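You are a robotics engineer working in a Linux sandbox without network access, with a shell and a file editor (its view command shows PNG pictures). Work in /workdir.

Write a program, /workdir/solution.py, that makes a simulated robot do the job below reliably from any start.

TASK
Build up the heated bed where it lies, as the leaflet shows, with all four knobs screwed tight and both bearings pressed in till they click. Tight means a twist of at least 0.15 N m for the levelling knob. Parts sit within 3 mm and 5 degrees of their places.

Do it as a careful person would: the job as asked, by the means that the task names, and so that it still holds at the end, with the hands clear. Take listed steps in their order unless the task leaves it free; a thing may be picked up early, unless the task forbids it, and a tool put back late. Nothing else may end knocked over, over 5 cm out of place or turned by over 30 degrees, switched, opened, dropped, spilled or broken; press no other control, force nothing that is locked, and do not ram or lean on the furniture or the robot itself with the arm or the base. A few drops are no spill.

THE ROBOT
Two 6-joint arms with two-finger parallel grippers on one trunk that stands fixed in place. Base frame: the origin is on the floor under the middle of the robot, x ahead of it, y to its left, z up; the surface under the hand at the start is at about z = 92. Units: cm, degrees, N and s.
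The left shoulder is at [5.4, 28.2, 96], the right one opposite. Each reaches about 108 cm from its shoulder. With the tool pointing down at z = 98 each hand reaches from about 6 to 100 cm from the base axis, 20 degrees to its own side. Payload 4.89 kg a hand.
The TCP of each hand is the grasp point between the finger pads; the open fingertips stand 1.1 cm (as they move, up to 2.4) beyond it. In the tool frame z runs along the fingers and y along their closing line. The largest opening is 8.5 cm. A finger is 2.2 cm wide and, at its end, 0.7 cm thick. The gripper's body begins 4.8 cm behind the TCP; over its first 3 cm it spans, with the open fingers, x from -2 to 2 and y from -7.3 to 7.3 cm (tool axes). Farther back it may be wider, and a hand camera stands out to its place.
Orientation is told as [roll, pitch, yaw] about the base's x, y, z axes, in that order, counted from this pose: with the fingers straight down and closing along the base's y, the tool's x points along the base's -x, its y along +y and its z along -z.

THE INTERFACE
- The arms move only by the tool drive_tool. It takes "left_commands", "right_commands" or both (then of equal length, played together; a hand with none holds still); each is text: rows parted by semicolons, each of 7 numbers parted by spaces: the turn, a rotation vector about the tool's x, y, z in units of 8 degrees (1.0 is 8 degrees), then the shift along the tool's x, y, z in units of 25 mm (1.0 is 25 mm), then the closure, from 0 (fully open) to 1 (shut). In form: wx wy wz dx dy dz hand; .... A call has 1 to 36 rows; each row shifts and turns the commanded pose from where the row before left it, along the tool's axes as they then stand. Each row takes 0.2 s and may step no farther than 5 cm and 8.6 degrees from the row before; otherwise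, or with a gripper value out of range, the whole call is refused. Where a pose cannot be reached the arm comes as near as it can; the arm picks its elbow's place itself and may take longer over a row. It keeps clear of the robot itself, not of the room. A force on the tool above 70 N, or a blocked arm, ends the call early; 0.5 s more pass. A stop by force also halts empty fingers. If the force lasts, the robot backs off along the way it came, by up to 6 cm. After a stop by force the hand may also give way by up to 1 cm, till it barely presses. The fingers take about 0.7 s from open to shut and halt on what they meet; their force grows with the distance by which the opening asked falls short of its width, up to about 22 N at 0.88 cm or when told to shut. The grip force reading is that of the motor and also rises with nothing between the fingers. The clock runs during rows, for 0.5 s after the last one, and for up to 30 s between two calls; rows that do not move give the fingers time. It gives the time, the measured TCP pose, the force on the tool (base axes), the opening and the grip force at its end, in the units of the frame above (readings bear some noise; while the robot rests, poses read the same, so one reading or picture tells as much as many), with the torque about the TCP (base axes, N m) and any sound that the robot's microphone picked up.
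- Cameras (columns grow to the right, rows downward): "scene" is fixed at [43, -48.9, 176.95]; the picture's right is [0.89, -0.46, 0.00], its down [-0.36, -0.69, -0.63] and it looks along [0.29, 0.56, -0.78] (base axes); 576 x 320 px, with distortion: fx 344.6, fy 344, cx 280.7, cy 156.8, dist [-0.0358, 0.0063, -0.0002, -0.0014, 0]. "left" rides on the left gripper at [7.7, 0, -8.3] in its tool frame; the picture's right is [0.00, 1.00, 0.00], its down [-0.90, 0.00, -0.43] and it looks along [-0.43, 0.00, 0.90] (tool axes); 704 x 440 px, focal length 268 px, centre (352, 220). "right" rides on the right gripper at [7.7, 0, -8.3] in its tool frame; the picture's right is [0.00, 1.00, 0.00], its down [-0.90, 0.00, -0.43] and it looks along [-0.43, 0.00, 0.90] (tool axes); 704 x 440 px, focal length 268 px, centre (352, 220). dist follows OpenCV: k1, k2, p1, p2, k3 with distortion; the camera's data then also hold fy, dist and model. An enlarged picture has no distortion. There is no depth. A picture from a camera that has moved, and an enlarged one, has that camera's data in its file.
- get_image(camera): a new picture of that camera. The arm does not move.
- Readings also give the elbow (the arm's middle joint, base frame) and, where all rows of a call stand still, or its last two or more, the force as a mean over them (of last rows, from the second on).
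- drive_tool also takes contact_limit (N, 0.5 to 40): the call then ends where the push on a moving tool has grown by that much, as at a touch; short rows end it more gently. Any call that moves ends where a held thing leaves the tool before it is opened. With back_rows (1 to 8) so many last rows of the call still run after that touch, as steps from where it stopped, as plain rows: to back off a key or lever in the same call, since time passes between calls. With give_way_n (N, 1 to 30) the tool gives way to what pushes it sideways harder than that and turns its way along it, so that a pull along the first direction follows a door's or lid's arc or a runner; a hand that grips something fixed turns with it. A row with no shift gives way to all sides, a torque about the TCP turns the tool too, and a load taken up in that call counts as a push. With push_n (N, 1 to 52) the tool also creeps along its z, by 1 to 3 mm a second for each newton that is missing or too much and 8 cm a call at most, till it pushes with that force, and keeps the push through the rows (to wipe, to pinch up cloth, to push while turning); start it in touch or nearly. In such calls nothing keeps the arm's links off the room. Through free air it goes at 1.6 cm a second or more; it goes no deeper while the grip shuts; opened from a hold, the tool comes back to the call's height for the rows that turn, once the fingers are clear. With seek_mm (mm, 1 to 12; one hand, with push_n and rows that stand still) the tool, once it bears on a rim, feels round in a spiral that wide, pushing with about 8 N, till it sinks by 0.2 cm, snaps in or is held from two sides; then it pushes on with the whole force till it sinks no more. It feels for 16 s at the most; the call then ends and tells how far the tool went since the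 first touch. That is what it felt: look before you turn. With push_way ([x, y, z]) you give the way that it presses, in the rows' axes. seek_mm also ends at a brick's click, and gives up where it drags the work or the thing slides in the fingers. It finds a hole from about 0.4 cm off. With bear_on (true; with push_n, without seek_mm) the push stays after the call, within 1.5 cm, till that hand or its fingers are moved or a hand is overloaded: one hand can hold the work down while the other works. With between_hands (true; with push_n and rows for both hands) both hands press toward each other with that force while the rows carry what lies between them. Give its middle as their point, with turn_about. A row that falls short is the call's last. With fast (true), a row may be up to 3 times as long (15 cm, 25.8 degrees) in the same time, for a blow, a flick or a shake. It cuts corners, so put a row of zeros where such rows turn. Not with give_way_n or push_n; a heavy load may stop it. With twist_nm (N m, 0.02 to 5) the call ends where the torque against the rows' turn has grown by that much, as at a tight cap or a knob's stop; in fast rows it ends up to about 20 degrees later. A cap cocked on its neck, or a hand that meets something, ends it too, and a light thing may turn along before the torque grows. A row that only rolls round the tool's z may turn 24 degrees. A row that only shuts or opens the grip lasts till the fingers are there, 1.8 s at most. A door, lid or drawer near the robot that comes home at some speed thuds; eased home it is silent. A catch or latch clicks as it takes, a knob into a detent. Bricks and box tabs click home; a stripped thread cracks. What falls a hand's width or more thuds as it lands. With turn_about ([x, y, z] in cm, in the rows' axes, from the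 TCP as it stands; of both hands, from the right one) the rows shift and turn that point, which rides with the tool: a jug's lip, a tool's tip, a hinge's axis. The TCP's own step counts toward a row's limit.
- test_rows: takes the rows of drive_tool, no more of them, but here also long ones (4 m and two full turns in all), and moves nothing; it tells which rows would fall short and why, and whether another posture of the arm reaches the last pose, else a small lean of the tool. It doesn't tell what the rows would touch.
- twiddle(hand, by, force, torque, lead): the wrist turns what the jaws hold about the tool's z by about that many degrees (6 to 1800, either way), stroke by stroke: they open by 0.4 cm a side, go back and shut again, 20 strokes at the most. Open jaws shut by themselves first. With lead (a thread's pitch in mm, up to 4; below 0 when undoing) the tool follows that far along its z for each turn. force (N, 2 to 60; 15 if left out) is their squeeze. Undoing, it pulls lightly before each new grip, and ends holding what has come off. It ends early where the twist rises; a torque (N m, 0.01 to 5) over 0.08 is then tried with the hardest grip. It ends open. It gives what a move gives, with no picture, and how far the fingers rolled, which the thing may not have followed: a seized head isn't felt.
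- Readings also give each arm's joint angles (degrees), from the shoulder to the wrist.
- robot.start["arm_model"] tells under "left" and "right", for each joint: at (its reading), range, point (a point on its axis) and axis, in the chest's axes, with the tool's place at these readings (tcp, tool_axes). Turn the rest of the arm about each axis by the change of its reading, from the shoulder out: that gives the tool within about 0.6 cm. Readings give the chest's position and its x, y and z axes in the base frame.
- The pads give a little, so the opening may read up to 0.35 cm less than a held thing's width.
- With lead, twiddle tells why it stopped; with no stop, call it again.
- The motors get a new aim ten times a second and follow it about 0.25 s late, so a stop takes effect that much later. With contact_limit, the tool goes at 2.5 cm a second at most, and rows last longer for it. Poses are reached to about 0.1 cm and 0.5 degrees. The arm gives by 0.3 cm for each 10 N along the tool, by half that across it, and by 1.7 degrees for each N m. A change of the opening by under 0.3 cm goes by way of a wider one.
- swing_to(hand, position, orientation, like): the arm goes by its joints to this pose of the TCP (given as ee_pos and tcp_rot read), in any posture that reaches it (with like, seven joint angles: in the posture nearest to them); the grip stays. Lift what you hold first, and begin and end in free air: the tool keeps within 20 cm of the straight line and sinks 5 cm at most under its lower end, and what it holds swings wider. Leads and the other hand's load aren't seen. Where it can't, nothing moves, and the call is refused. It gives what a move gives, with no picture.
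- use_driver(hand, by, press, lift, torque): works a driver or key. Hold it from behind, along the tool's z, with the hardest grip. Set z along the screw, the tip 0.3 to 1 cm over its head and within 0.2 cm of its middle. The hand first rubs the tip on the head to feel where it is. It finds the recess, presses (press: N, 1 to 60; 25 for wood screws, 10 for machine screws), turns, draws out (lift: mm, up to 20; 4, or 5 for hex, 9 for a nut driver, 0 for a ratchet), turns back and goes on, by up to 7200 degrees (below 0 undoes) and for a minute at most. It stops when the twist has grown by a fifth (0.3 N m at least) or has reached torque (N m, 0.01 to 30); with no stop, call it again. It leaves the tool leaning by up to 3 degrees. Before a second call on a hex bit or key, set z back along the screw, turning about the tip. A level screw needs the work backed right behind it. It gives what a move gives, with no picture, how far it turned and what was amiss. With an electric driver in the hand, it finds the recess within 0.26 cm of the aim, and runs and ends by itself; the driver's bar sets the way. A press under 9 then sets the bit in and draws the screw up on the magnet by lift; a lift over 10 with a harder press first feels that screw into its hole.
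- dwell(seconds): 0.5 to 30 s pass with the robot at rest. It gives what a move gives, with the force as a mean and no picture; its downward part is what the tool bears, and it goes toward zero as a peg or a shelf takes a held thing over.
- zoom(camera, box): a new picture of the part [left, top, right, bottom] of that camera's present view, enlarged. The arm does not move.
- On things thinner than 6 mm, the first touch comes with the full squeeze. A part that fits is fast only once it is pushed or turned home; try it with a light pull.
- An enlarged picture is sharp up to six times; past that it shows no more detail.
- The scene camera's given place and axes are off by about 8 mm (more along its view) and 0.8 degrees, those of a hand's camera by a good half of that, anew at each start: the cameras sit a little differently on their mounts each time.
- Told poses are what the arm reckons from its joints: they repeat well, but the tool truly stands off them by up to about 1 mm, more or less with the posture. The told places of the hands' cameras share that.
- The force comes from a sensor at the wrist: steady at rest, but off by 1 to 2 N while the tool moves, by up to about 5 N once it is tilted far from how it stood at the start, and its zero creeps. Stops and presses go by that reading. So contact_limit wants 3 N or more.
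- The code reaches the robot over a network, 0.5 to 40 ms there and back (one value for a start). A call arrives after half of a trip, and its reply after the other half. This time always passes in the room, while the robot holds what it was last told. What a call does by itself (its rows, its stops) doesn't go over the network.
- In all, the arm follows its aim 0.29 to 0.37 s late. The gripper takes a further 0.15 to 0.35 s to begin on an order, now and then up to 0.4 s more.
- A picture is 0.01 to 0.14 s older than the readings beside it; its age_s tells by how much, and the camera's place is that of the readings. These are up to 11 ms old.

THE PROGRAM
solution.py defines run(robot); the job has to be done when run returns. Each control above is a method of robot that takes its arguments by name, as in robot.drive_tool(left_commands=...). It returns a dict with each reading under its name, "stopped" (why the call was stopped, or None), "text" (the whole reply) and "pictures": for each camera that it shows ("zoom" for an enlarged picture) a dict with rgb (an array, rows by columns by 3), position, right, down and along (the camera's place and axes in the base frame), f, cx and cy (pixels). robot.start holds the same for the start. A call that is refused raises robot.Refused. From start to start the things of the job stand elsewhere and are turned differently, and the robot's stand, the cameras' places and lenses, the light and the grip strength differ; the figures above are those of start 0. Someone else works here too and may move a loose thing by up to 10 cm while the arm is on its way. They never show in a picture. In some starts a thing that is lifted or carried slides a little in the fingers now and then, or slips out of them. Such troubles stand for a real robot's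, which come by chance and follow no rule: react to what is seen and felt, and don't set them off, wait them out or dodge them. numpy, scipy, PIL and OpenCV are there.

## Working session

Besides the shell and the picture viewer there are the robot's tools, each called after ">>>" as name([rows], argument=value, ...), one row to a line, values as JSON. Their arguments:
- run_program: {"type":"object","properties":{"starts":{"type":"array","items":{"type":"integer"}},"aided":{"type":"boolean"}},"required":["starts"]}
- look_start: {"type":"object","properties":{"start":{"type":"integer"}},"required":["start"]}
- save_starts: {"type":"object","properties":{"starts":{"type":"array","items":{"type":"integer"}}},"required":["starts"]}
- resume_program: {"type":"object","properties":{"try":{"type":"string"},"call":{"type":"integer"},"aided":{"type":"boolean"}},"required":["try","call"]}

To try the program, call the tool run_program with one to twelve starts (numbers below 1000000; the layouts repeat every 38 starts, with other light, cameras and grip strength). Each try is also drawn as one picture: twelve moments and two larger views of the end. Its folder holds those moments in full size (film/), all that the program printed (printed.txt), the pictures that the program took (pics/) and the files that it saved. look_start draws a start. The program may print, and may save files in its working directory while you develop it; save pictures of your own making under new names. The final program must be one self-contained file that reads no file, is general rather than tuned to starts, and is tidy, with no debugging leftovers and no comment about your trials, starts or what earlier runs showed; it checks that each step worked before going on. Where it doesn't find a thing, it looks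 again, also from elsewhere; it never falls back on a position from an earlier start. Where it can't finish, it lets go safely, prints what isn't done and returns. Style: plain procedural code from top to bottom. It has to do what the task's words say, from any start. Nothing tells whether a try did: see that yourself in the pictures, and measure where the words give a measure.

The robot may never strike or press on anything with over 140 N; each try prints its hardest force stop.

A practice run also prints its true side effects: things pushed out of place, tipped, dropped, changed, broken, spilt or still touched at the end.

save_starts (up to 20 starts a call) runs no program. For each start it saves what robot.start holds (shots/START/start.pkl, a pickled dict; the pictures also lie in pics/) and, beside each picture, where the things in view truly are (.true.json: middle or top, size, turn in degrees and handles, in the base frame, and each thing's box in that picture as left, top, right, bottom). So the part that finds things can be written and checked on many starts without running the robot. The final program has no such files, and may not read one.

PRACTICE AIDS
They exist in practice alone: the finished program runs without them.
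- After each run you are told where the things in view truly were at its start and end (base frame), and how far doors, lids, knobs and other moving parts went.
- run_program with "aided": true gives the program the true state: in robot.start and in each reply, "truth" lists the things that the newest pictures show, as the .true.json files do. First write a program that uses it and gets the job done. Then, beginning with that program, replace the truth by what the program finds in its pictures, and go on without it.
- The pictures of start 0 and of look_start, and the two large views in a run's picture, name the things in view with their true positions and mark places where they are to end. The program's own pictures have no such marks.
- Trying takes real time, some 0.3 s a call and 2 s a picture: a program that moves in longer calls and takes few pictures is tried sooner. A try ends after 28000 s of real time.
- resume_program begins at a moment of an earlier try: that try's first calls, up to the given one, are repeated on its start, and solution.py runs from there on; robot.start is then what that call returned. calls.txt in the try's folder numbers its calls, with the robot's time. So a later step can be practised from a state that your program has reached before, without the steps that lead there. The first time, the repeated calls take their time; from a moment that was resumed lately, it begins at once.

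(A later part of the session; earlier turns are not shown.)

```bash
cd /workdir; cat dev/p1_motion.py dev/p2_shapes.py
```

```text
"""Builds up the print bed unit: bracket, spacers, carriage plate, knobs, bearings."""
import functools
import itertools

import cv2
import numpy as np
from scipy.ndimage import gaussian_filter1d, maximum_filter1d
from scipy.spatial.transform import Rotation

HANDS = ("left", "right")
SIDE = {"left": 1, "right": -1}
AHEAD, LEFT, UP = np.eye(3)
ORIGIN = (np.zeros(3), np.eye(3))
TOOL_DOWN = np.diag([-1.0, 1.0, -1.0])
TABLE_Z = 92.0


class Record:
    """A bundle of named values."""

    def __init__(self, **values):
        vars(self).update(values)


class Trouble(Exception):
    """A step did not work out."""


# What the program knows at present. A pose is a pair (position, rotation matrix).
now = Record()


# ---------------------------------------------------------------- poses

def unit(v):
    return v / np.linalg.norm(v, axis=-1, keepdims=True)


def turn(axis, degrees):
    return cv2.Rodrigues(np.asarray(axis, float) * np.radians(degrees))[0]


def turn_vector(R):
    """The rotation vector of a matrix, in degrees."""
    return Rotation.from_matrix(R).as_rotvec(degrees=True)


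def lean_vector(up):
    """The shortest rotation (degrees) that takes the vertical to this direction."""
    axis = np.cross(UP, up)
    size = np.linalg.norm(axis)
    if size < 1e-9:
        return np.array([0.0 if up[2] > 0 else 180.0, 0.0, 0.0])
    return axis / size * np.degrees(np.arctan2(size, up[2]))


def heading(v):
    return np.degrees(np.arctan2(v[1], v[0]))


def wrap(degrees):
    return (degrees + 180) % 360 - 180


def tool_axes(yaw, tilt):
    """Fingers down, then tilted about their closing line so that they point toward yaw."""
    return turn(UP, yaw) @ turn(LEFT, -tilt) @ TOOL_DOWN


def compose(a, b):
    return a[0] + a[1] @ b[0], a[1] @ b[1]


def inverse(a):
    return -a[1].T @ a[0], a[1].T


def shifted(pose, by):
    return pose[0] + by, pose[1]


def spun(pose, point, degrees):
    """The pose, turned about the vertical through this point."""
    R = turn(UP, degrees)
    return point + R @ (pose[0] - point), R @ pose[1]


def lean(pose):
    return np.linalg.norm(lean_vector(pose[1][:, 2]))


def placed(pose, points):
    return pose[0] + points @ pose[1].T


# ---------------------------------------------------------------- arms

def read_arm(start, hand):
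    """The arm's main lengths, from its joint model."""
    model = start["arm_model"][hand]
    point = np.array(model["point"])
    side = np.array(model["axis"][1])
    upper, fore = (np.linalg.norm(np.cross(point[b] - point[a], side)) for a, b in ((1, 3), (3, 4)))
    wrist = point[6] - point[5]
    tool_z = np.array(model["tool_axes"][2])
    return Record(
        base=point[0] + start["chest position"], length=upper + fore,
        offset=(point[5] - point[0]) @ side, wrist=np.linalg.norm(np.cross(wrist, tool_z)),
        tool=(model["tcp"] - point[5]) @ tool_z)


def posture(hand, pose):
    """For a tool pose: cm of reach to spare, the arm's heading, the wrist's roll and its first joint's place."""
    arm, (p, R) = now.arm[hand], pose
    v = p - arm.tool * R[:, 2] - arm.base
    angle = np.arctan2(v[1], v[0]) - np.arcsin(np.clip(arm.offset / np.hypot(v[0], v[1]), -1, 1))
    side = np.array([-np.sin(angle), np.cos(angle), 0.0])
    out = unit(np.cross(R[:, 2], side))
    return Record(
        spare=arm.length - np.linalg.norm(v - arm.wrist * out - arm.offset * side), heading=np.degrees(angle),
        roll=np.degrees(np.arctan2(-R[:, 1] @ out, -R[:, 0] @ out)), wrist=arm.base + v - arm.wrist * out)


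def within_reach(hand, pose, spare=0.5):
    """The pose, drawn level toward the shoulder as far as the arm needs."""
    inward = unit((now.arm[hand].base - pose[0]) * [1, 1, 0])
    for _ in range(12):
        short = spare - posture(hand, pose).spare
        if short < 0.02:
            break
        pose = shifted(pose, inward * short)
    return pose


def tool_pose(hand):
    R = Rotation.from_euler("xyz", now.reading[hand + "_tcp_rot"], degrees=True).as_matrix()
    return np.array(now.reading[hand + "_ee_pos"]), R @ TOOL_DOWN


def opening(hand):
    return now.reading[hand + "_opening"]


def tip_length(width):
    """How far the fingertips stand beyond the TCP at this opening."""
    return np.sqrt(5.715 ** 2 - (width / 2 - 0.52) ** 2) - 3.25


def path(hand, goal, step):
    """Poses from the present aim to the goal, by a way that spares the wrist's limit."""
    ends = []
    for p, R in (now.aim[hand], goal):
        lean = lean_vector(-R[:, 2])
        arm_heading = posture(hand, (p, R)).heading
        yaw = heading((turn(lean, -1) @ R @ TOOL_DOWN)[:, 0])
        ends.append(np.r_[p, lean, arm_heading + wrap(yaw - arm_heading)])
    change = ends[1] - ends[0]
    count = max(1, int(np.ceil(max(np.linalg.norm(change[:3]) / step, np.linalg.norm(change[3:]) / 7.5))))
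    poses = []
    for k in range(1, count):
        e = ends[0] + change * k / count
        poses.append(within_reach(hand, (e[:3], turn(e[3:6], 1) @ turn(UP, e[6]) @ TOOL_DOWN), 0.2))
    return poses + [goal]


def drive(hand, poses, width=None, most_turn=8.5, **options):
    """Runs the tool through the poses with this opening; returns why it stopped, or None."""
    if width is not None:
        now.closure[hand] = float(np.clip(1 - width / 8.5, 0, 1))
    rows = []
    last = now.aim[hand]
    for pose in poses:
        shift, R = compose(inverse(last), pose)
        spin = turn_vector(R)
        count = max(1, int(np.ceil(max(np.linalg.norm(shift) / 4.9, np.linalg.norm(spin) / most_turn))))
        for k in range(count):
            row = np.r_[spin / count / 8, turn(spin, -k / count) @ shift / count / 2.5, now.closure[hand]]
            rows.append(" ".join(f"{v:.5f}" for v in row))
        last = pose
    for first in range(0, len(rows), 36):
        reply = now.robot.drive_tool(**{hand + "_commands": "; ".join(rows[first:first + 36])}, **options)
        now.reading = reply
        now.sounds += str(reply.get("heard", ""))
        why = reply["stopped"] or ("out of reach" if "out of reach" in reply["text"] else None)
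        if why and "as much as was asked" not in why: note("   stop:", why[:120])  #dbg
        if why or "push_n" in options:
            now.aim[hand] = tool_pose(hand)
            return why
    now.aim[hand] = last
    return None


def hold_still(hand, rows=1, width=None, **options):
    return drive(hand, [now.aim[hand]] * rows, width, **options)


# ---------------------------------------------------------------- the kit (cm)

def box(xs, ys, zs):
    return np.array(list(itertools.product(xs, ys, zs)), float)


def ring(radius, z, count=32):
    angle = np.linspace(0, 2 * np.pi, count, endpoint=False)
    return np.c_[radius * np.cos(angle), radius * np.sin(angle), np.full(count, z)]


def drum(radius, low, high, bevel=0.0):
    levels = ((radius - bevel, low), (radius, low + bevel), (radius, high - bevel), (radius - bevel, high))
    return np.vstack([ring(*level) for level in levels[1:3] + (levels[::3] if bevel else ())])


def kind(name, count, pieces, colour=None, holes=(), holds=(), plain=(), rough=0.02, floor=0.2):
    """A kind of part. It has convex pieces in its colour and plain ones, holes as (middle, way out,
    radius) and holds as (closing line, or None for any level one; middle; width; depth of the
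    fingertips beyond it). The fingertips stay floor cm over its foot; its outline is rough by so much."""
    points = np.vstack(pieces + list(plain))
    return Record(
        name=name, count=count, pieces=pieces, colour=colour, holes=holes, holds=holds, plain=list(plain),
        rough=rough, floor=floor, points=points, middle=(points.min(0) + points.max(0)) / 2)


def spacer(name, count, height, colour):
    return kind(name, count, [drum(0.8, 0, height, 0.035)], colour,
                holes=[(height * UP, UP, 0.31), (0 * UP, -UP, 0.31)],
                holds=[(None, height / 2 * UP, 1.6, height / 2 - 0.4), (UP, height / 2 * UP, height, 0.4)])


SIGNS = list(itertools.product((1, -1), (1, -1)))
STUDS = [np.array([5.5 * sx, 5.5 * sy, 0]) for sx, sy in SIGNS]
STUD_HEIGHT = 3.0
BED_THICK, BOARD_THICK, PLATE_THICK = 0.3, 0.9, 0.3
BOARD_HALF = np.array([14.5, 35.0])
SEAT_X = 3.1
TERMINALS = [box((6.75, 7.95), (5.5 + s * 0.85, 5.5 + s * 1.67), (0, 0.55)) for s in (1, -1)]
CLIPS = [box((sx * SEAT_X + d - 0.15, sx * SEAT_X + d + 0.15), (sy * 1.3, sy * 2.1), (0.3, 1.3))
         for sx, sy in SIGNS for d in (-0.94, 0.94)]
END_STOPS = [box((sx * SEAT_X - 0.65, sx * SEAT_X + 0.65), (sy * 2.3, sy * 2.6), (0.3, 0.65)) for sx, sy in SIGNS]
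PLATE_ARMS = [np.vstack([drum(1.05, 0, 0.3) + stud, drum(1.1, 0, 0.3) + stud * 0.55]) for stud in STUDS]

# A colour is the middle of its hues, their spread (degrees) and its least saturation.
BED = kind("heated bed", 1, [box((-8, 8), (-8, 8), (0,))], (0, 20, 0.25))
BRACKET = kind("cable bracket", 1,
               [box((-0.8, 3.1), (-0.8, 0.8), (0, 0.4)), box((1.6, 3.1), (-0.8, 0.8), (0, 1.6))],
               holes=[(0.4 * UP, UP, 0.3), (0 * UP, -UP, 0.3)],
               holds=[(LEFT, np.array([2.35, 0, 1.25]), 1.6, 0.5), (AHEAD, np.array([1.15, 0, 0.2]), 3.9, 0.5)])
SHORT_SPACER = spacer("short spacer", 1, 1.4, (137, 30, 0.36))
LONG_SPACER = spacer("long spacer", 3, 1.8, (49, 14, 0.5))
PLATE = kind("carriage plate", 1, [box((-0.8, 0.8), (-1.6, 1.6), (0.3, 2.1))] + CLIPS + END_STOPS, (26, 12, 0.52),
             holds=[(LEFT, 1.2 * UP, 3.2, 0.6)], plain=[box((-4.4, 4.4), (-3.2, 3.2), (0, 0.3))] + PLATE_ARMS,
             floor=0.55)
KNOB = kind("levelling knob", 4, [drum(1.62, 0.4, 1.4, 0.05), drum(0.6, 0, 0.5)], (213, 22, 0.44),
            holes=[(1.4 * UP, UP, 0.26), (0 * UP, -UP, 0.26)], holds=[(None, 0.9 * UP, 3.3, 0.4)], rough=0.05)
BEARING = kind("linear bearing", 2, [drum(0.75, -2.25, 2.25)[:, [0, 2, 1]] + 0.75 * UP],
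               holes=[(0.75 * UP + 2.25 * way, way, 0.62) for way in (LEFT, -LEFT)],
               holds=[(LEFT, 0.8 * UP, 4.5, 0.25)], floor=0.5)
SPACERS = (SHORT_SPACER, LONG_SPACER)
PARTS = (BRACKET, SHORT_SPACER, LONG_SPACER, PLATE, KNOB, BEARING)
```

```bash
cd /workdir; cat dev/p3_vision.py
```

```text
# ---------------------------------------------------------------- pictures

LIKELY, SURE = 0.5, 0.7  # agreements of a fitted outline with the pictures
FINE = (0.18, 0.15, 0.12, 0.1, 0.1)  # how far (cm) edges are sought, round by round, from a close guess
TINT = 3 * np.eye(3) - 2 / 3  # makes a change of hue count more than one of brightness


def as_picture(shot, hand):
    axes = np.stack([shot["right"], shot["down"], shot["along"]], axis=1)
    smooth = cv2.GaussianBlur(shot["rgb"].astype(np.float32) / 255, (0, 0), 0.7)
    return Record(hand=hand, told=(np.array(shot["position"]), axes), f=shot["f"],
                  centre=np.array([shot["cx"], shot["cy"]]) - 0.5, rgb=smooth,
                  hsv=cv2.cvtColor(smooth, cv2.COLOR_RGB2HSV), masks={}, hidden=np.zeros(smooth.shape[:2], np.uint8))


def camera(picture):
    return compose(picture.told, now.mount[picture.hand])


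def project(picture, points):
    seen = placed(inverse(camera(picture)), points)
    return seen[..., :2] / np.maximum(seen[..., 2:], 0.5) * picture.f + picture.centre


def rays(picture, pixels):
    flat = (pixels - picture.centre) / picture.f
    return unit(np.concatenate([flat, np.ones_like(flat[..., :1])], axis=-1) @ camera(picture)[1].T)


def on_level(picture, pixels, z):
    """Where the pixels' rays meet the level z."""
    origin, way = camera(picture)[0], rays(picture, pixels)
    return origin + way * (z - origin[2]) / np.minimum(way[..., 2:], -0.02)


def pixels_per_cm(picture, point):
    return picture.f / max(placed(inverse(camera(picture)), point)[2], 0.5)


def colour_mask(picture, colour):
    """For each pixel, from 0 to 1, how well it has this colour."""
    if colour not in picture.masks:
        hue, saturation, value = np.moveaxis(picture.hsv, 2, 0)
        picture.masks[colour] = (np.clip((colour[1] - abs(wrap(hue - colour[0]))) / 6 + 0.5, 0, 1)
                                 * np.clip((saturation - colour[2]) / 0.14 + 0.5, 0, 1)
                                 * np.clip(value * saturation / 0.04 - 1, 0, 1))
    return picture.masks[colour]


def covered(picture, solids):
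    """The pixels that these convex solids cover."""
    mask = np.zeros(picture.rgb.shape[:2], np.uint8)
    for corners in solids:
        pixels = np.round(project(picture, corners.reshape(-1, 3))).astype(np.int32)
        cv2.fillConvexPoly(mask, cv2.convexHull(pixels), 1)
    return mask


def sample(image, pixels):
    grid = pixels.astype(np.float32)
    return cv2.remap(image, grid[..., 0], grid[..., 1], cv2.INTER_LINEAR, borderMode=cv2.BORDER_REPLICATE)


# ---------------------------------------------------------------- fitting shapes to edges

def trace(picture, corners, spacing):
    """Points along a closed convex line in space, with their pixels and outward normals."""
    pixels = project(picture, corners)
    sides = np.roll(pixels, -1, axis=0) - pixels
    lengths = np.linalg.norm(sides, axis=1) + 1e-9
    ends = np.cumsum(lengths)
    count = int(np.clip(ends[-1] / spacing, 8, 600))
    along = (np.arange(count) + 0.5) / count * ends[-1]
    k = np.searchsorted(ends, along)
    points = np.roll(corners, -1, axis=0)[k]
    points += (corners[k] - points) * ((ends[k] - along) / lengths[k])[:, None]
    normals = sides[k, ::-1] * [1, -1] / lengths[k, None]
    at = project(picture, points)
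    return points, at, normals * np.sign(np.sum(normals * (at - pixels.mean(0))))


def outline(picture, part, pose, spacing=6):
    """The part's outline and hole rims, as far as they show: points, pixels, normals, which of them
    lie on a rim, and the count to judge them by, which is more than theirs where most are hidden."""
    filled = np.zeros_like(picture.hidden)
    lines = []
    for piece in part.pieces:
        corners = placed(pose, piece)
        pixels = project(picture, corners).astype(np.float32)
        hull = cv2.convexHull(pixels, returnPoints=False)[:, 0]
        cv2.fillConvexPoly(filled, np.round(pixels[hull]).astype(np.int32), 1)
        lines.append(trace(picture, corners[hull], spacing))
    points, at, normals = (np.vstack(column) for column in zip(*lines))
    free = sample(filled, (at + 2.5 * normals)[None])[0] == 0
    lines = [(points[free], at[free], normals[free])]
    for middle, way, radius in part.holes:
        if unit(camera(picture)[0] - placed(pose, middle)) @ pose[1] @ way > 0.3:
            rim = middle + ring(radius, 0) @ turn(lean_vector(way), 1).T
            points, at, normals = trace(picture, placed(pose, rim), spacing * 0.7)
            lines.append((points, at, -normals))
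    points, at, normals = (np.vstack(column) for column in zip(*lines))
    on_rim = np.arange(len(at)) >= free.sum()
    shown = np.all((at > 4) & (at + 5 < filled.shape[::-1]), axis=1)
    shown &= sample(picture.hidden, (at + 2.5 * normals)[None])[0] == 0
    return points[shown], at[shown], normals[shown], on_rim[shown], max(shown.sum(), 0.55 * len(at), 15)


def edge_gaps(picture, part, pose, reach):
    """Seeks the edge across each outline point. Gives the points, the edges' planes as seen from
    the camera, how far out the edges lie (cm) and their weights, which add up to 1 if all are clear."""
    points, at, normals, on_rim, count = outline(picture, part, pose)
    if len(at) == 0:
        return points, points, np.zeros(0), np.zeros(0)
    scale = pixels_per_cm(picture, placed(pose, part.middle))
    span = max(reach * scale, 2.5)
    steps = np.arange(-int(span) - 5, int(span) + 6.0)
    across = at[:, None] + steps[:, None] * normals[:, None]
    slope = gaussian_filter1d(np.sqrt(sample(picture.rgb, across)), 1.0, axis=1, order=1)
    slope = 1.5 * (slope - gaussian_filter1d(slope, 2.5, axis=1))
    strength = np.linalg.norm(slope @ TINT, axis=2)
    if part.colour:
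        fall = -gaussian_filter1d(sample(colour_mask(picture, part.colour), across), 2.0, axis=1, order=1)
        strength *= np.clip(fall / 0.1, 0, 1)
    strength[on_rim] = np.maximum(-slope[on_rim].sum(axis=2), 0) * 0.6
    best = np.argmax(np.sqrt(strength) * (1 - 0.5 * (steps / span) ** 2) * (abs(steps) <= span), axis=1)
    best = np.clip(best, 1, len(steps) - 2)
    before, peak, after = (strength[np.arange(len(at)), best + k] for k in (-1, 0, 1))
    offset = steps[best] + np.clip(0.5 * (before - after) / np.minimum(before - 2 * peak + after, -1e-6), -1, 1)
    edge = at + offset[:, None] * normals
    planes = unit(np.cross(rays(picture, edge), rays(picture, edge + normals[:, ::-1] * [1, -1])))
    planes *= np.sign(np.sum(planes * rays(picture, edge + normals), axis=1))[:, None]
    gaps = np.sum(planes * (camera(picture)[0] - points), axis=1)
    return points, planes, gaps, np.clip(peak / 0.015 - 0.4, 0, 1) / count


def trust(part, gaps, clear, reach):
    """Weights for edge gaps: strays count little, and one picture as much as some 20 clean points."""
    spread = max(part.rough, reach / 3)
    return 20 * clear / (spread ** 2 + gaps ** 2)


def agreement(pictures, part, pose):
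    """The share of the part's outline that lies on a clear edge."""
    shares = []
    for picture in pictures:
        _, _, gaps, clear = edge_gaps(picture, part, pose, 0.2)
        shares.append(np.sum(clear * np.exp(-(gaps / (0.03 + part.rough)) ** 2 / 2)))
    return float(np.mean(shares))


def fit(pictures, part, pose, give=(1, 1, 1, 30, 30, 30), axes=np.eye(3), reaches=(0.5, 0.3, 0.2, 0.12, 0.1, 0.1)):
    """Draws the pose onto the edges; give tells how far it may shift (cm) and turn (degrees) on the axes."""
    stiffness = 1 / np.r_[give[:3], np.radians(give[3:])] ** 2
    moved = np.zeros(6)
    for reach in reaches:
        middle = placed(pose, part.middle)
        normal, right = np.diag(stiffness), -stiffness * moved
        for picture in pictures:
            points, planes, gaps, clear = edge_gaps(picture, part, pose, reach)
            rows = np.c_[planes @ axes, np.cross(points - middle, planes) @ axes]
            weighted = rows.T * trust(part, gaps, clear, reach)
            normal, right = normal + weighted @ rows, right + weighted @ gaps
        step = np.linalg.solve(normal, right)
        moved += step
        R = turn(axes @ step[3:], np.degrees(1)) @ pose[1]
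        pose = middle + axes @ step[:3] - R @ part.middle, R
    return pose


def nudged(pose, axes):
    """The pose and its neighbours along these axes, as first guesses that get past highlights and shadows."""
    return [pose] + [shifted(pose, step * axis) for axis in axes for step in (-0.5, -0.25, 0.25, 0.5)]


def best_fit(pictures, part, guesses, **options):
    """Fits from each guess; the best pose and its agreement."""
    poses = [fit(pictures, part, guess, **options) for guess in guesses]
    scores = [agreement(pictures, part, pose) for pose in poses]
    return poses[int(np.argmax(scores))], max(scores)


def fit_mount(pictures, bed, height_give):
    """Finds how one hand's camera really sits, and the bed, from several views of the bed."""
    hand = pictures[0].hand
    stiffness = 1 / np.r_[[0.7] * 3, [0.015] * 3, 5, 5, height_give, 0.001, 0.001, 0.2] ** 2
    moved = np.zeros(12)
    for reach in (1.2, 0.8, 0.5, 0.3, 0.2, 0.12, 0.1, 0.1):
        normal, right = np.diag(stiffness), -stiffness * moved
        for picture in pictures:
            origin, axes = camera(picture)
            points, planes, gaps, clear = edge_gaps(picture, BED, bed, reach)
            rows = np.c_[-planes @ axes, np.cross(planes, points - origin) @ axes,
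                         planes, np.cross(points - bed[0], planes)]
            weighted = rows.T * trust(BED, gaps, clear, reach) * 5
            normal, right = normal + weighted @ rows, right + weighted @ gaps
        step = np.linalg.solve(normal, right)
        moved += step
        now.mount[hand] = compose(now.mount[hand], (step[:3], turn(step[3:6], np.degrees(1))))
        bed = bed[0] + step[6:9], turn(UP, np.degrees(step[11])) @ bed[1]
    return bed


# ---------------------------------------------------------------- telling how a part lies

def attitudes(part):
    """The ways in which the part may lie, roughly."""
    def tipped(axis, leans, step, span=360):
        return [turn(UP, yaw) @ turn(axis, by) for by in leans for yaw in range(0, span, step)]

    if part is BRACKET:
        return tipped(AHEAD, (0, 90, -90), 15) + tipped(LEFT, (22, -22, 90, 152), 15)
    if part is PLATE:
        return tipped(UP, (0,), 10, 180) + tipped(AHEAD, (15,), 15) + tipped(LEFT, (15,), 15)
    if part is BEARING:
        return tipped(UP, (0,), 10, 180)
    if part is KNOB:
        return tipped(AHEAD, (0, 180), 360) + tipped(AHEAD, (30, 90), 45)
    return [np.eye(3)] + tipped(AHEAD, (90,), 30, 180)


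def plainest(part, pose):
    """The same pose, with the part's symmetry used up so that it is as near upright as can be."""
    R = pose[1]
    if part is BEARING:
        across = unit(np.cross(R[:, 1], UP))
        R = np.stack([across, R[:, 1], np.cross(across, R[:, 1])], axis=1)
    elif part is KNOB or part in SPACERS:
        up = R[:, 2] if part is KNOB or R[2, 2] >= 0 else -R[:, 2]
        R = turn(UP, heading(up)) @ turn(LEFT, np.linalg.norm(lean_vector(up)))
    return placed(pose, part.middle) - R @ part.middle, R


def edge_maps(picture, part, shrink, margin):
    """For twelve outward directions, small pictures of where such an edge lies near."""
    image = colour_mask(picture, part.colour) if part.colour else np.sqrt(picture.rgb) @ TINT.astype(np.float32)
    small = cv2.resize(image, None, fx=1 / shrink, fy=1 / shrink, interpolation=cv2.INTER_AREA)
    gx, gy = (np.atleast_3d(cv2.Sobel(small, cv2.CV_32F, *order)) / 8 for order in ((1, 0), (0, 1)))
    size = np.sqrt(np.sum(gx ** 2 + gy ** 2, axis=2)) + 1e-6
    maps = []
    for angle in np.radians(np.arange(12) * 30):
        slope = gx * np.cos(angle) + gy * np.sin(angle)
        along = np.maximum(-slope[..., 0], 0) if part.colour else np.linalg.norm(slope, axis=2)
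        strength = (along / size) ** 8 * size / (size + (0.1 if part.colour else 0.04))
        near = cv2.GaussianBlur(cv2.dilate(strength.astype(np.float32), np.ones((2, 2))), (0, 0), 1.0)
        maps.append(np.pad(near, margin))
    return np.lib.stride_tricks.sliding_window_view(np.array(maps), (2 * margin + 1,) * 2, axis=(1, 2))


def crossing(lines, near):
    """The point nearest to the lines (origin, direction), held loosely at a rough place."""
    normal, right = 0.02 * np.eye(3), 0.02 * near
    for origin, way in lines:
        across = np.eye(3) - np.outer(way, way)
        normal, right = normal + across, right + across @ origin
    return np.linalg.solve(normal, right)


def find_pose(pictures, part, near):
    """How the part lies within 2 or 3 cm of this point: the pose and its agreement with the pictures."""
    margin = 16 if part.colour else 24
    shrinks = [max(pixels_per_cm(picture, near) / 8, 1) for picture in pictures]
    maps = [edge_maps(picture, part, shrink, margin) for picture, shrink in zip(pictures, shrinks)]
    guesses = []
    for R in attitudes(part):
        score, lines = 0, []
        for picture, shrink, windows in zip(pictures, shrinks, maps):
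            _, at, normals, _, count = outline(picture, part, (near - R @ part.middle, R), 2 * shrink)
            u, v = np.minimum(at / shrink, np.array(windows.shape[2:0:-1]) - 1).astype(int).T
            total = windows[np.round(heading(normals.T) / 30).astype(int) % 12, v, u].sum(axis=0) / count
            shift = np.array(np.unravel_index(total.argmax(), total.shape))[::-1] - margin
            score += total.max()
            lines.append((camera(picture)[0], rays(picture, project(picture, near) + shift * shrink)))
        guesses.append((score, (crossing(lines, near) - R @ part.middle, R)))
    guesses.sort(key=lambda guess: -guess[0])
    best = best_fit(pictures, part, [pose for _, pose in guesses[:8]], reaches=(0.35, 0.3, 0.2, 0.2, 0.12, 0.1, 0.1))
    pose, score = best_fit(pictures, part, nudged(best[0], np.eye(3)), reaches=FINE)
    return plainest(part, pose), score


# ---------------------------------------------------------------- spotting things in a wide picture

def from_above(picture, z):
    """The table as this picture shows it, seen from above at 5 pixels a cm, and each pixel's place."""
    x, y = np.meshgrid(np.arange(35, 115, 0.2), np.arange(-80, 80, 0.2))
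    places = np.dstack([x, y, np.full_like(x, z)])
    pixels = project(picture, places)
    shown = np.all((pixels >= 0) & (pixels < picture.rgb.shape[1::-1]), axis=2)
    shown &= np.linalg.norm(places - camera(picture)[0], axis=2) < 68
    return pixels, places, shown


def disc(cm):
    return cv2.getStructuringElement(cv2.MORPH_ELLIPSE, (int(5 * cm) | 1,) * 2)


def find_bed(picture):
    """The rough pose of a red square of the bed's size, or None."""
    pixels, places, shown = from_above(picture, TABLE_Z + BOARD_THICK + BED_THICK)
    hue, saturation, value = np.moveaxis(picture.hsv, 2, 0)
    redness = sample(colour_mask(picture, BED.colour) * saturation * value, pixels) * shown
    red = (redness > 0.5 * np.sort(redness, axis=None)[-2000]).astype(np.uint8)
    for contour in cv2.findContours(cv2.morphologyEx(red, cv2.MORPH_CLOSE, disc(2)), cv2.RETR_EXTERNAL,
                                    cv2.CHAIN_APPROX_SIMPLE)[0]:
        (u, v), size, angle = cv2.minAreaRect(contour)
        if 5 * 14 < min(size) and max(size) < 5 * 18.5 and cv2.contourArea(contour) > 0.6 * size[0] * size[1]:
            return places[int(v), int(u)], turn(UP, (angle + 45) % 90 - 45)
    return None


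def terminals_shine(picture, bed):
    """How white the picture is where a bed at this pose has its terminals."""
    tops = np.array([[terminal.mean(axis=0) + (0, dy, 0.2) for terminal in TERMINALS] for dy in (-0.25, 0.25)])
    return sample(picture.rgb, project(picture, placed(bed, tops)))[..., 1].mean()


def on_leaflet(y, up):
    """Places on the leaflet, which leans back from just behind the board; up counts from the bed."""
    return placed(now.bed, np.stack(np.broadcast_arrays(15.2 + 0.57 * up, y, up), axis=-1))


def leaflet_edge(picture):
    """How far the leaflet's paper reaches to the side of this picture's hand."""
    y, up = np.meshgrid(np.arange(0, 30, 0.25) * SIDE[picture.hand], np.arange(2, 9, 0.25))
    white = np.percentile(sample(picture.rgb, project(picture, on_leaflet(y, up))).min(axis=2), 75, axis=0)
    return y[0][white > 0.7 * white.max()][-1]


def known_things(but=None):
    return [thing for thing in now.things if thing.score > SURE and thing is not but]


def lookalikes(picture, part, but=None):
    """The pixels of known things that could be taken for this part."""
    solids = [placed(thing.pose, piece) for thing in known_things(but) if thing.part is part or not part.colour
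              for piece in thing.part.pieces + ([] if thing.fitted else thing.part.plain)]
    return cv2.dilate(covered(picture, solids), disc(picture.f / 220))


def peaks(weight, places, least, apart):
    """The places of the highest weights, highest first and this far apart."""
    found = []
    while weight.max() > least and len(found) < 8:
        found.append(places[np.unravel_index(weight.argmax(), weight.shape)])
        weight = weight * (np.linalg.norm(places - found[-1], axis=2) > apart)
    return found


def spots(picture, part):
    """Places that may hold this part: by its colour or, for the pale ones, by a small, sharp, bright patch."""
    pixels, places, shown = from_above(picture, now.bed[0][2] + 0.3)
    leaflet = on_leaflet(np.array([[now.leaflet["left"]], [now.leaflet["right"]]]), np.array([-0.5, 26]))
    shown &= sample(lookalikes(picture, part) | cv2.dilate(covered(picture, [leaflet]), disc(1)), pixels) == 0
    if part.colour:
        weight = cv2.GaussianBlur(sample(colour_mask(picture, part.colour), pixels) * shown, (0, 0), 3)
        return peaks(weight, places, 0.42, 8 if part is PLATE else 2.2 * np.ptp(part.points[:, 0]) ** 0.5)
    bright = np.sqrt(sample(picture.rgb, pixels)[..., 0])
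    pale = shown & (sample(picture.hsv, pixels)[..., 1] < 0.35) & (bright > 0.8 * np.percentile(bright[shown], 85))
    patch = np.clip(cv2.morphologyEx(bright, cv2.MORPH_TOPHAT, disc(4)) - 0.03, 0, 0.12) * pale
    gx, gy = (cv2.Sobel(bright, cv2.CV_32F, *order) / 8 * shown for order in ((1, 0), (0, 1)))
    xx, yy, xy = (cv2.GaussianBlur(g, (0, 0), 6) for g in (gx * gx, gy * gy, gx * gy))
    weight = np.maximum(xx * yy - xy * xy, 0) ** 0.25 * np.clip(cv2.GaussianBlur(patch, (0, 0), 3) / 0.02, 0, 1)
    strip = cv2.morphologyEx(cv2.morphologyEx(weight, cv2.MORPH_CLOSE, disc(2)), cv2.MORPH_OPEN, np.ones((45, 1)))
    weight -= 0.7 * np.minimum(strip, weight)
    weight[np.all(abs(placed(inverse(now.bed), places)[..., :2]) < 9, axis=2)] *= 0.3
    return peaks(cv2.GaussianBlur(weight, (0, 0), 2), places, 0.003, 3.5)
```

```bash
cd /workdir; cat dev/p4_plan.py dev/p6_main.py dev/dbg.py dev/build.py
```

```text
# ---------------------------------------------------------------- room for the gripper

MAP_CORNER, MAP_SIZE = np.array([10.0, -100.0]), np.array([600, 1000])


def cells(points):
    return np.clip(np.round((points[..., :2] - MAP_CORNER) * 5).astype(np.int32), 0, MAP_SIZE - 1)


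def height_map(without=None, widen=0.2):
    """How high things stand over the table, at 5 cells a cm, each widened by so much."""
    low = -BED_THICK - BOARD_THICK
    fixed = [box(*(np.outer(BOARD_HALF, (-1, 1))), (low, -BED_THICK)), box((-8.8, 8.8), (-8.8, 8.8), (0,))]
    fixed += TERMINALS + [drum(0.25, 0, STUD_HEIGHT) + stud for stud in STUDS]
    solids = [placed(now.bed, piece) for piece in fixed]
    edges = np.array([[now.leaflet["left"] + 0.7], [now.leaflet["right"] - 0.7]])
    solids += [on_leaflet(edges, np.array([up - 1.5, up + 1.5])).reshape(-1, 3) for up in range(0, 27)]
    mating = CLIPS if without and without.part is BEARING else []
    solids += [placed(thing.pose, piece) for thing in known_things(without)
               for piece in thing.part.pieces + thing.part.plain if not any(piece is clip for clip in mating)]
    heights = np.full(MAP_SIZE[::-1], now.bed[0][2] + low, np.float32)
    for corners in sorted(solids, key=lambda corners: corners[:, 2].max()):
        cv2.fillConvexPoly(heights, cv2.convexHull(cells(corners)), float(corners[:, 2].max()))
    return cv2.dilate(heights, disc(2 * widen + 0.1))


def over(heights, points):
    """By how much the points clear the map."""
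    u, v = cells(points).T
    return np.min(points[:, 2] - heights[v, u])


def half_gripper(width):
    """A finger, its rib, its links, the body, the wrist and the camera: their spans in the tool's frame,
    and a fitting distance between points that fill them."""
    tip, gap = tip_length(width), width / 2
    return [((-1.1, 1.1), (gap, gap + 0.75), (tip - 3.4, tip), 0.45),
            ((-0.8, 0.8), (gap + 0.75, gap + 1.6), (tip - 3.4, tip - 0.6), 0.55),
            ((-2, 2), (gap, gap + 3.2), (-4.8, tip - 3.4), 1.1),
            ((-2, 2), (0.5, 7.3), (-7.8, -4.8), 1.5),
            ((-4.5, 4.5), (1, 4.5), (-24, -7.8), 3),
            ((4.5, 11), (1, 3), (-13, -7), 2)]


@functools.lru_cache(maxsize=None)
def gripper(width):
    """Points that fill the gripper at this opening, in the tool's frame."""
    points = np.vstack([box(*(np.linspace(a, b, int(np.ceil((b - a) / step)) + 1) for a, b in spans))
                        for *spans, step in half_gripper(width)])
    return np.vstack([points, points * (1, -1, 1)])


def fingers(tool, width):
    """The fingers and their links as solids."""
    return [placed(tool, box(*spans) * (1, side, 1)) for *spans, _ in half_gripper(width)[:3] for side in (1, -1)]


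def strain(hand, pose, rise, widths, heights, room=0.15):
    """How awkward it is to stand at this pose and rise from it, with these openings; inf if it can't be."""
    arm = posture(hand, pose)
    spare = min(arm.spare, posture(hand, shifted(pose, rise * UP)).spare)
    if spare < 0.5 or abs(arm.roll) > 166 or over(heights, arm.wrist[None]) < 9:
        return np.inf
    if any(over(heights, placed(pose, gripper(width))) < room for width in widths):
        return np.inf
    return (arm.roll / 100) ** 2 + 0.4 * max(0, 3 - spare)


# ---------------------------------------------------------------- choosing a grip

WIDE_OPEN, JUST_OPEN = 1.4, 0.9  # added to a part's width, to take it and to let it go


def grips(thing, tilts, offsets):
    """Ways to hold the thing, easiest first: (cost, tool pose in the thing's frame, width)."""
    found = []
    R = thing.pose[1]
    for line, middle, width, depth in thing.part.holds:
        lines = [line, -line] if line is not None else [turn(UP, a) @ LEFT for a in range(0, 360, 15)]
        for closing in (R @ line for line in lines):
            if abs(closing[2]) > (0.05 if line is None else 0.45):
                continue
            across = unit(np.cross(UP, closing))
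            straight = np.stack([across, closing, np.cross(across, closing)], axis=1)
            for tilt, offset, less in itertools.product(tilts, offsets, np.arange(0, depth + 0.16, 0.1)):
                axes = R.T @ straight @ turn(LEFT, -tilt)
                at = middle + axes @ (offset, 0, depth - less - tip_length(width))
                cost = (tilt / 15) ** 2 / 2 + abs(tilt) / 20 + 3 * less + 1.5 * abs(offset)
                found.append((cost, (at, axes), width))
    return sorted(found, key=lambda grip: grip[0])


def best_plan(thing, candidates, targets):
    """The easiest way for one hand to take the thing to one of the targets, or None.
    For a grip, targets gives (cost, the thing's pose there, rise over it), easiest first."""
    heights = height_map(without=thing)
    floor = placed(thing.pose, thing.part.points)[:, 2].min() + thing.part.floor
    best = Record(cost=np.inf)
    for cost, grip, width in candidates:
        if cost >= best.cost:
            break
        pick = compose(thing.pose, grip)
        if placed(pick, gripper(width))[:, 2].min() < floor:
            continue
        for hand in HANDS:
            so_far = cost + strain(hand, pick, 2, (width + WIDE_OPEN, width), heights)
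            for more, pose, rise in targets(grip) if so_far < best.cost else ():
                if so_far + more >= best.cost:
                    break
                place = compose(pose, grip)
                total = so_far + more + strain(hand, place, rise, (width + JUST_OPEN, width), heights)
                if thing.part is KNOB and total < best.cost:
                    total += strain(hand, spun(place, pose[0], -FIRST_TURN), 0, (width + JUST_OPEN,), heights) / 4
                if total < best.cost:
                    best = Record(cost=total, hand=hand, grip=grip, width=width, pose=pose)
    return best if best.cost < np.inf else None


def hover_height(part, seat):
    """How far over its seat a part is held for a last look."""
    if part is BEARING:
        return 2.0
    return now.bed[0][2] + STUD_HEIGHT + 1.0 - seat[0][2]


def plan_to_seat(thing, seats):
    step = {BRACKET: 360, PLATE: 180, BEARING: 180}.get(thing.part, 15)
    targets = [(0, spun(seat, seat[0], yaw), hover_height(thing.part, seat))
               for seat in seats for yaw in range(0, 360, step)]
    return best_plan(thing, grips(thing, (0, 10, 15, 20, 25, 30, -10, -20), (0,)), lambda grip: targets)


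def free_spot(thing):
    """A level place in front of the board, with room around it, that both arms reach with ease."""
    radius = np.ptp(thing.part.points[:, 0]) * 0.7 + 3
    highest = height_map(without=thing, widen=radius)
    table = now.bed[0][2] - BED_THICK - BOARD_THICK
    places = [np.array([now.bed[0][0] - BOARD_HALF[0] - radius - back, y, table])
              for back in (2, 6, 10) for y in range(-24, 25, 3)]
    places = [place for place in places if over(highest, place[None]) > -0.01]
    if not places:
        raise Trouble("no free place on the table")
    return min(places, key=lambda place: abs(place[1]) - place[0] + 0.1 * np.linalg.norm(place - thing.pose[0]))


def set_down_targets(thing, spot, grip):
    """Poses at the spot in which the held thing is upright, or so nearly that it falls upright.
    Failing that, one that lies on its side or head goes on its side, where it is easier to take."""
    part = thing.part
    up = grip[1].T @ UP
    if part in SPACERS and up[2] > 0:
        up = -up
    upright = np.degrees(np.arctan2(-up[0], -up[2])) if abs(up[1]) < 0.5 else 99
    found = []
    for quarter, spare in itertools.product((0, 1), (0, 10, 20, 30) if part is BRACKET else (0, 10, 18)):
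        tilt = upright - np.sign(upright) * (90 * quarter + spare)
        if -62 < tilt < 36 and spare <= abs(upright) and (lean(thing.pose) > 60 or not quarter):
            for yaw in range(0, 360, 30):
                R = tool_axes(yaw, tilt) @ grip[1].T
                at = spot - R @ part.middle
                at[2] = spot[2] - (part.points @ R[2]).min()
                askew = abs(heading(R[:, 0])) / 40 if part is BRACKET else 0
                found.append(((tilt / 15) ** 2 / 4 + spare / 4 + 20 * quarter + askew, (at, R), 3))
    return sorted(found, key=lambda target: target[0])


def plan_to_table(thing):
    spot = free_spot(thing)
    if lean(thing.pose) > 8:
        candidates = grips(thing, range(-60, 36, 5), np.arange(-0.9, 1, 0.3))
    else:
        candidates = grips(thing, range(-30, 36, 5), (0,))
    return best_plan(thing, candidates, functools.partial(set_down_targets, thing, spot))


FIRST_TURN = 50
KNOB_OPEN, KNOB_HOLD = 4.3, 2.9


def knob_grip(foot, yaw, tilt):
    _, middle, width, depth = KNOB.holds[0]
    axes = tool_axes(yaw, tilt)
    return foot + middle + axes[:, 2] * (depth - tilt / 150 - tip_length(width)), axes


def plan_strokes(knob, seat):
    """The hand, tilt and span of yaw for the longest strokes that turn this knob."""
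    heights = height_map(without=knob)
    plans = []
    for hand, tilt in itertools.product(HANDS, (0, 20, 30)):
        ahead = heading(seat[0] - now.arm[hand].base)
        yaws = ahead + np.arange(-180, 181, 6)
        fine = [strain(hand, knob_grip(seat[0], yaw, tilt), 0, (KNOB_OPEN, 3.3), heights, 0.08) < np.inf for yaw in yaws]
        for usable, run in itertools.groupby(range(len(yaws)), fine.__getitem__):
            run = yaws[list(run)]
            if usable:
                spare = posture(hand, knob_grip(seat[0], run.mean(), tilt)).spare
                plans.append((np.ptp(run) - tilt + min(spare, 8), Record(hand=hand, tilt=tilt, first=run[-1], last=run[0])))
    if not plans or max(plan[0] for plan in plans) < 10:
        raise Trouble("no hand can turn the knob")
    return max(plans, key=lambda plan: plan[0])[1]


# ---------------------------------------------------------------- the job

# The leaflet's steps: each part with its seats, in the bed's frame.
STEPS = (
    (BRACKET, [STUDS[0]]),
    (SHORT_SPACER, [STUDS[0] + 0.4 * UP]),
    (LONG_SPACER, STUDS[1:]),
    (PLATE, [1.8 * UP]),
    (KNOB, [stud + 2.1 * UP for stud in STUDS]),
    (BEARING, [2.1 * UP + SEAT_X * way for way in (AHEAD, -AHEAD)]),
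)


NEAR_LOOKOUTS = ((-18, 8), (-18, 32))
OTHER_LOOKOUTS = ((-6, 20), (-4, 44), (-32, 28), (-30, -4))


def with_retries(tries, action, *arguments):
    """Runs the action till it gets through; after each trouble the hand lets go and rises."""
    for left in reversed(range(tries)):
        try:
            if now.bed_lost:
                locate_bed()
            return action(*arguments)
        except Trouble as trouble:
            note("TROUBLE", trouble)  #dbg
            let_go()
            if not left:
                raise


def loose_thing(part):
    """A loose part of this kind, freshly measured: one that was begun with, else the nearest to the bed."""
    for lookouts in (NEAR_LOOKOUTS, NEAR_LOOKOUTS, OTHER_LOOKOUTS):
        if missing(part) > 0 and not any(thing.takes and not thing.fitted for thing in now.things):
            survey(lookouts)
        things = [thing for thing in now.things if thing.part is part and not thing.fitted]
        for thing in sorted(things, key=lambda thing: (-thing.takes, -min(thing.score, SURE),
                                                       np.linalg.norm(thing.pose[0] - now.bed[0]))):
            if examine(thing):
                return thing
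            if thing.score > SURE:
                break
    raise Trouble(f"no loose {part.name} was found")


def fit_one(part, places):
    """Gets one loose part onto one of these free places, by way of the table where it lies badly.
    Returns the thing and the index of its place."""
    start = THREAD_LENGTH * UP if part is KNOB else 0
    for _ in range(5):
        thing = loose_thing(part)
        seats = [compose(now.bed, (place + start, np.eye(3))) for place in places]
        nearest = min(seats, key=lambda seat: np.linalg.norm(seat[0] - thing.pose[0]))
        if sits_at(part, thing.pose, nearest):
            if part is BEARING:
                press_home(thing, nearest)
            break
        plan = plan_to_seat(thing, seats) if lean(thing.pose) < 8 else None
        aside = plan_to_table(thing) if plan is None or (plan.cost > 7 and not thing.takes) else None
        if not (plan or aside):
            raise Trouble(f"no hand can take the {part.name} as it lies")
        note("plan", part.name, "aside" if aside else "direct", (aside or plan).hand, (aside or plan).cost, "tilt", *[tilt_of(compose(p, (aside or plan).grip)[1]) for p in (thing.pose, (aside or plan).pose)])  #dbg
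        take(thing, aside or plan)
        if not aside:
            put_on(plan)
            break
        set_down(aside.pose)
    else:
        raise Trouble(f"the {part.name} would not lie well")
    on_bed = compose(inverse(now.bed), thing.pose)[0]
    return thing, int(np.argmin([np.linalg.norm(place - on_bed) for place in places]))


def begin(robot):
    now.robot, now.reading, now.sounds = robot, robot.start, ""
    now.hand, now.held, now.bed, now.bed_lost, now.things = "right", None, None, True, []
    now.arm, now.aim, now.closure, now.mount, now.eye, now.whole, now.leaflet = {}, {}, {}, {}, {}, {}, {}
    for hand in HANDS:
        now.arm[hand], now.aim[hand], now.closure[hand] = read_arm(robot.start, hand), tool_pose(hand), 0.0
        now.mount[hand], now.leaflet[hand] = ORIGIN, 28 * SIDE[hand]
        now.whole[hand] = as_picture(robot.start["pictures"][hand], hand)
        now.eye[hand] = compose(inverse(tool_pose(hand)), now.whole[hand].told)


def run(robot):
    begin(robot)
    undone = [part.name for part, places in STEPS for _ in places]
    try:
        with_retries(3, calibrate)
        for part, places in STEPS:
            places = list(places)
            while places:
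                thing, index = with_retries(8, fit_one, part, places)
                thing.pose, thing.fitted = compose(now.bed, (places.pop(index), np.eye(3))), True
                if part is KNOB:
                    with_retries(3, screw_down, thing, thing.pose)
                undone.remove(part.name)
                note("DONE", part.name); checkpoint()  #dbg
    except (Trouble, robot.Refused) as reason:
        print(f"Stopped: {reason}. Not fitted: {', '.join(undone)}.")
    try:
        if now.held:
            let_go()
        travel(parking_pose(now.hand), 8.5)
    except (Trouble, robot.Refused) as reason:
        print(f"The hand did not get back to its place: {reason}")
    if not undone:
        print("The bed is built up: four knobs tight, both bearings clicked in.")


import pickle, time, traceback
np.set_printoptions(precision=2, suppress=True, linewidth=200)
DEBUG_HELD = False
LOG, SHOTS, T0, CALLS = [], [], time.time(), [0]
def note(*a):
    text = f"{now.reading['t']:6.0f} c{CALLS[0]} " + " ".join(f"{v:.2f}" if isinstance(v, (float, np.floating)) else str(v) for v in a)
    open("log.txt", "a").write(text + "\n")
    if "TROUBLE" in text: print(text[:150])
def tilt_of(R): return round(np.degrees(np.arctan2(-R[2, 0], -R[2, 2])))
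_as_picture = as_picture
def as_picture(shot, hand):
    p = _as_picture(shot, hand); p.shot = {k: v for k, v in shot.items() if k != "rgb"}; p.call = CALLS[0]; p.truth = LAST.get("truth"); return p
LAST = {}
def record(tag, pictures, part, pose, score, ref=None):
    mid = placed(pose, part.middle); tool = tool_pose(now.hand); extra = []
    T = [t for t in pictures[-1].truth or [] if t["name"] == part.name]
    if T and part is not BED:
        t = min(T, key=lambda t: np.linalg.norm(mid - t["centre"])); extra += ["true", mid - t["centre"], t["tilt"]]
        if tag == "held": extra += ["SHIFT", (t["centre"] - placed(ref, part.middle)) @ tool[1]]
    if ref is not None:
        A = tool[1] if tag in ("held", "slid") else np.eye(3)
        extra += ["d", (mid - placed(ref, part.middle)) @ A, turn_vector(pose[1] @ ref[1].T) @ A]
    else: extra += ["at", mid, "lean", lean(pose)]
    LOG.append(dict(tag=tag, pics=[(p.call, p.hand, p.shot) for p in pictures], mount=dict(now.mount), part=part.name, pose=pose, score=score, ref=ref, tool=tool, width=opening(now.hand)))
    note("  ", tag, part.name[:8], float(score), *extra)
def checkpoint():
    pickle.dump(LOG, open("log.pkl", "wb"))
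    pickle.dump(dict(call=CALLS[0], bed=now.bed, mount=now.mount, leaflet=now.leaflet, hand=now.hand, closure=now.closure,
        things=[dict(vars(t), part=t.part.name) for t in now.things]), open(f"state{CALLS[0]}.pkl", "wb"))
class Spy:
    def __init__(self, robot): self._r = robot; self.start = robot.start; self.Refused = robot.Refused
    def __getattr__(self, name):
        def call(**k):
            CALLS[0] += 1; r = getattr(self._r, name)(**k); LAST["truth"] = r.get("truth")
            if r.get("heard"): note("   HEARD", r["heard"])
            return r
        return call
_run = run
def run(robot):
    try: _run(Spy(robot))
    except Exception: note("CRASH", traceback.format_exc()); raise
    finally: checkpoint(); print("sim", round(now.reading["t"]), "real", round(time.time() - T0), "calls", CALLS[0])
import glob,sys
s=''.join(open(f).read() for f in sorted(glob.glob('/workdir/dev/p[0-9]_*.py')))
if 'final' in sys.argv:
    s=''.join(l for l in s.splitlines(True) if not l.rstrip().endswith('#dbg'))
else:
    s+=open('/workdir/dev/dbg.py').read()
    for f in sys.argv[1:]: s+=open(f).read()
compile(s,'solution.py','exec'); open('/workdir/solution.py','w').write(s); print(len(s.splitlines()),'lines')
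```

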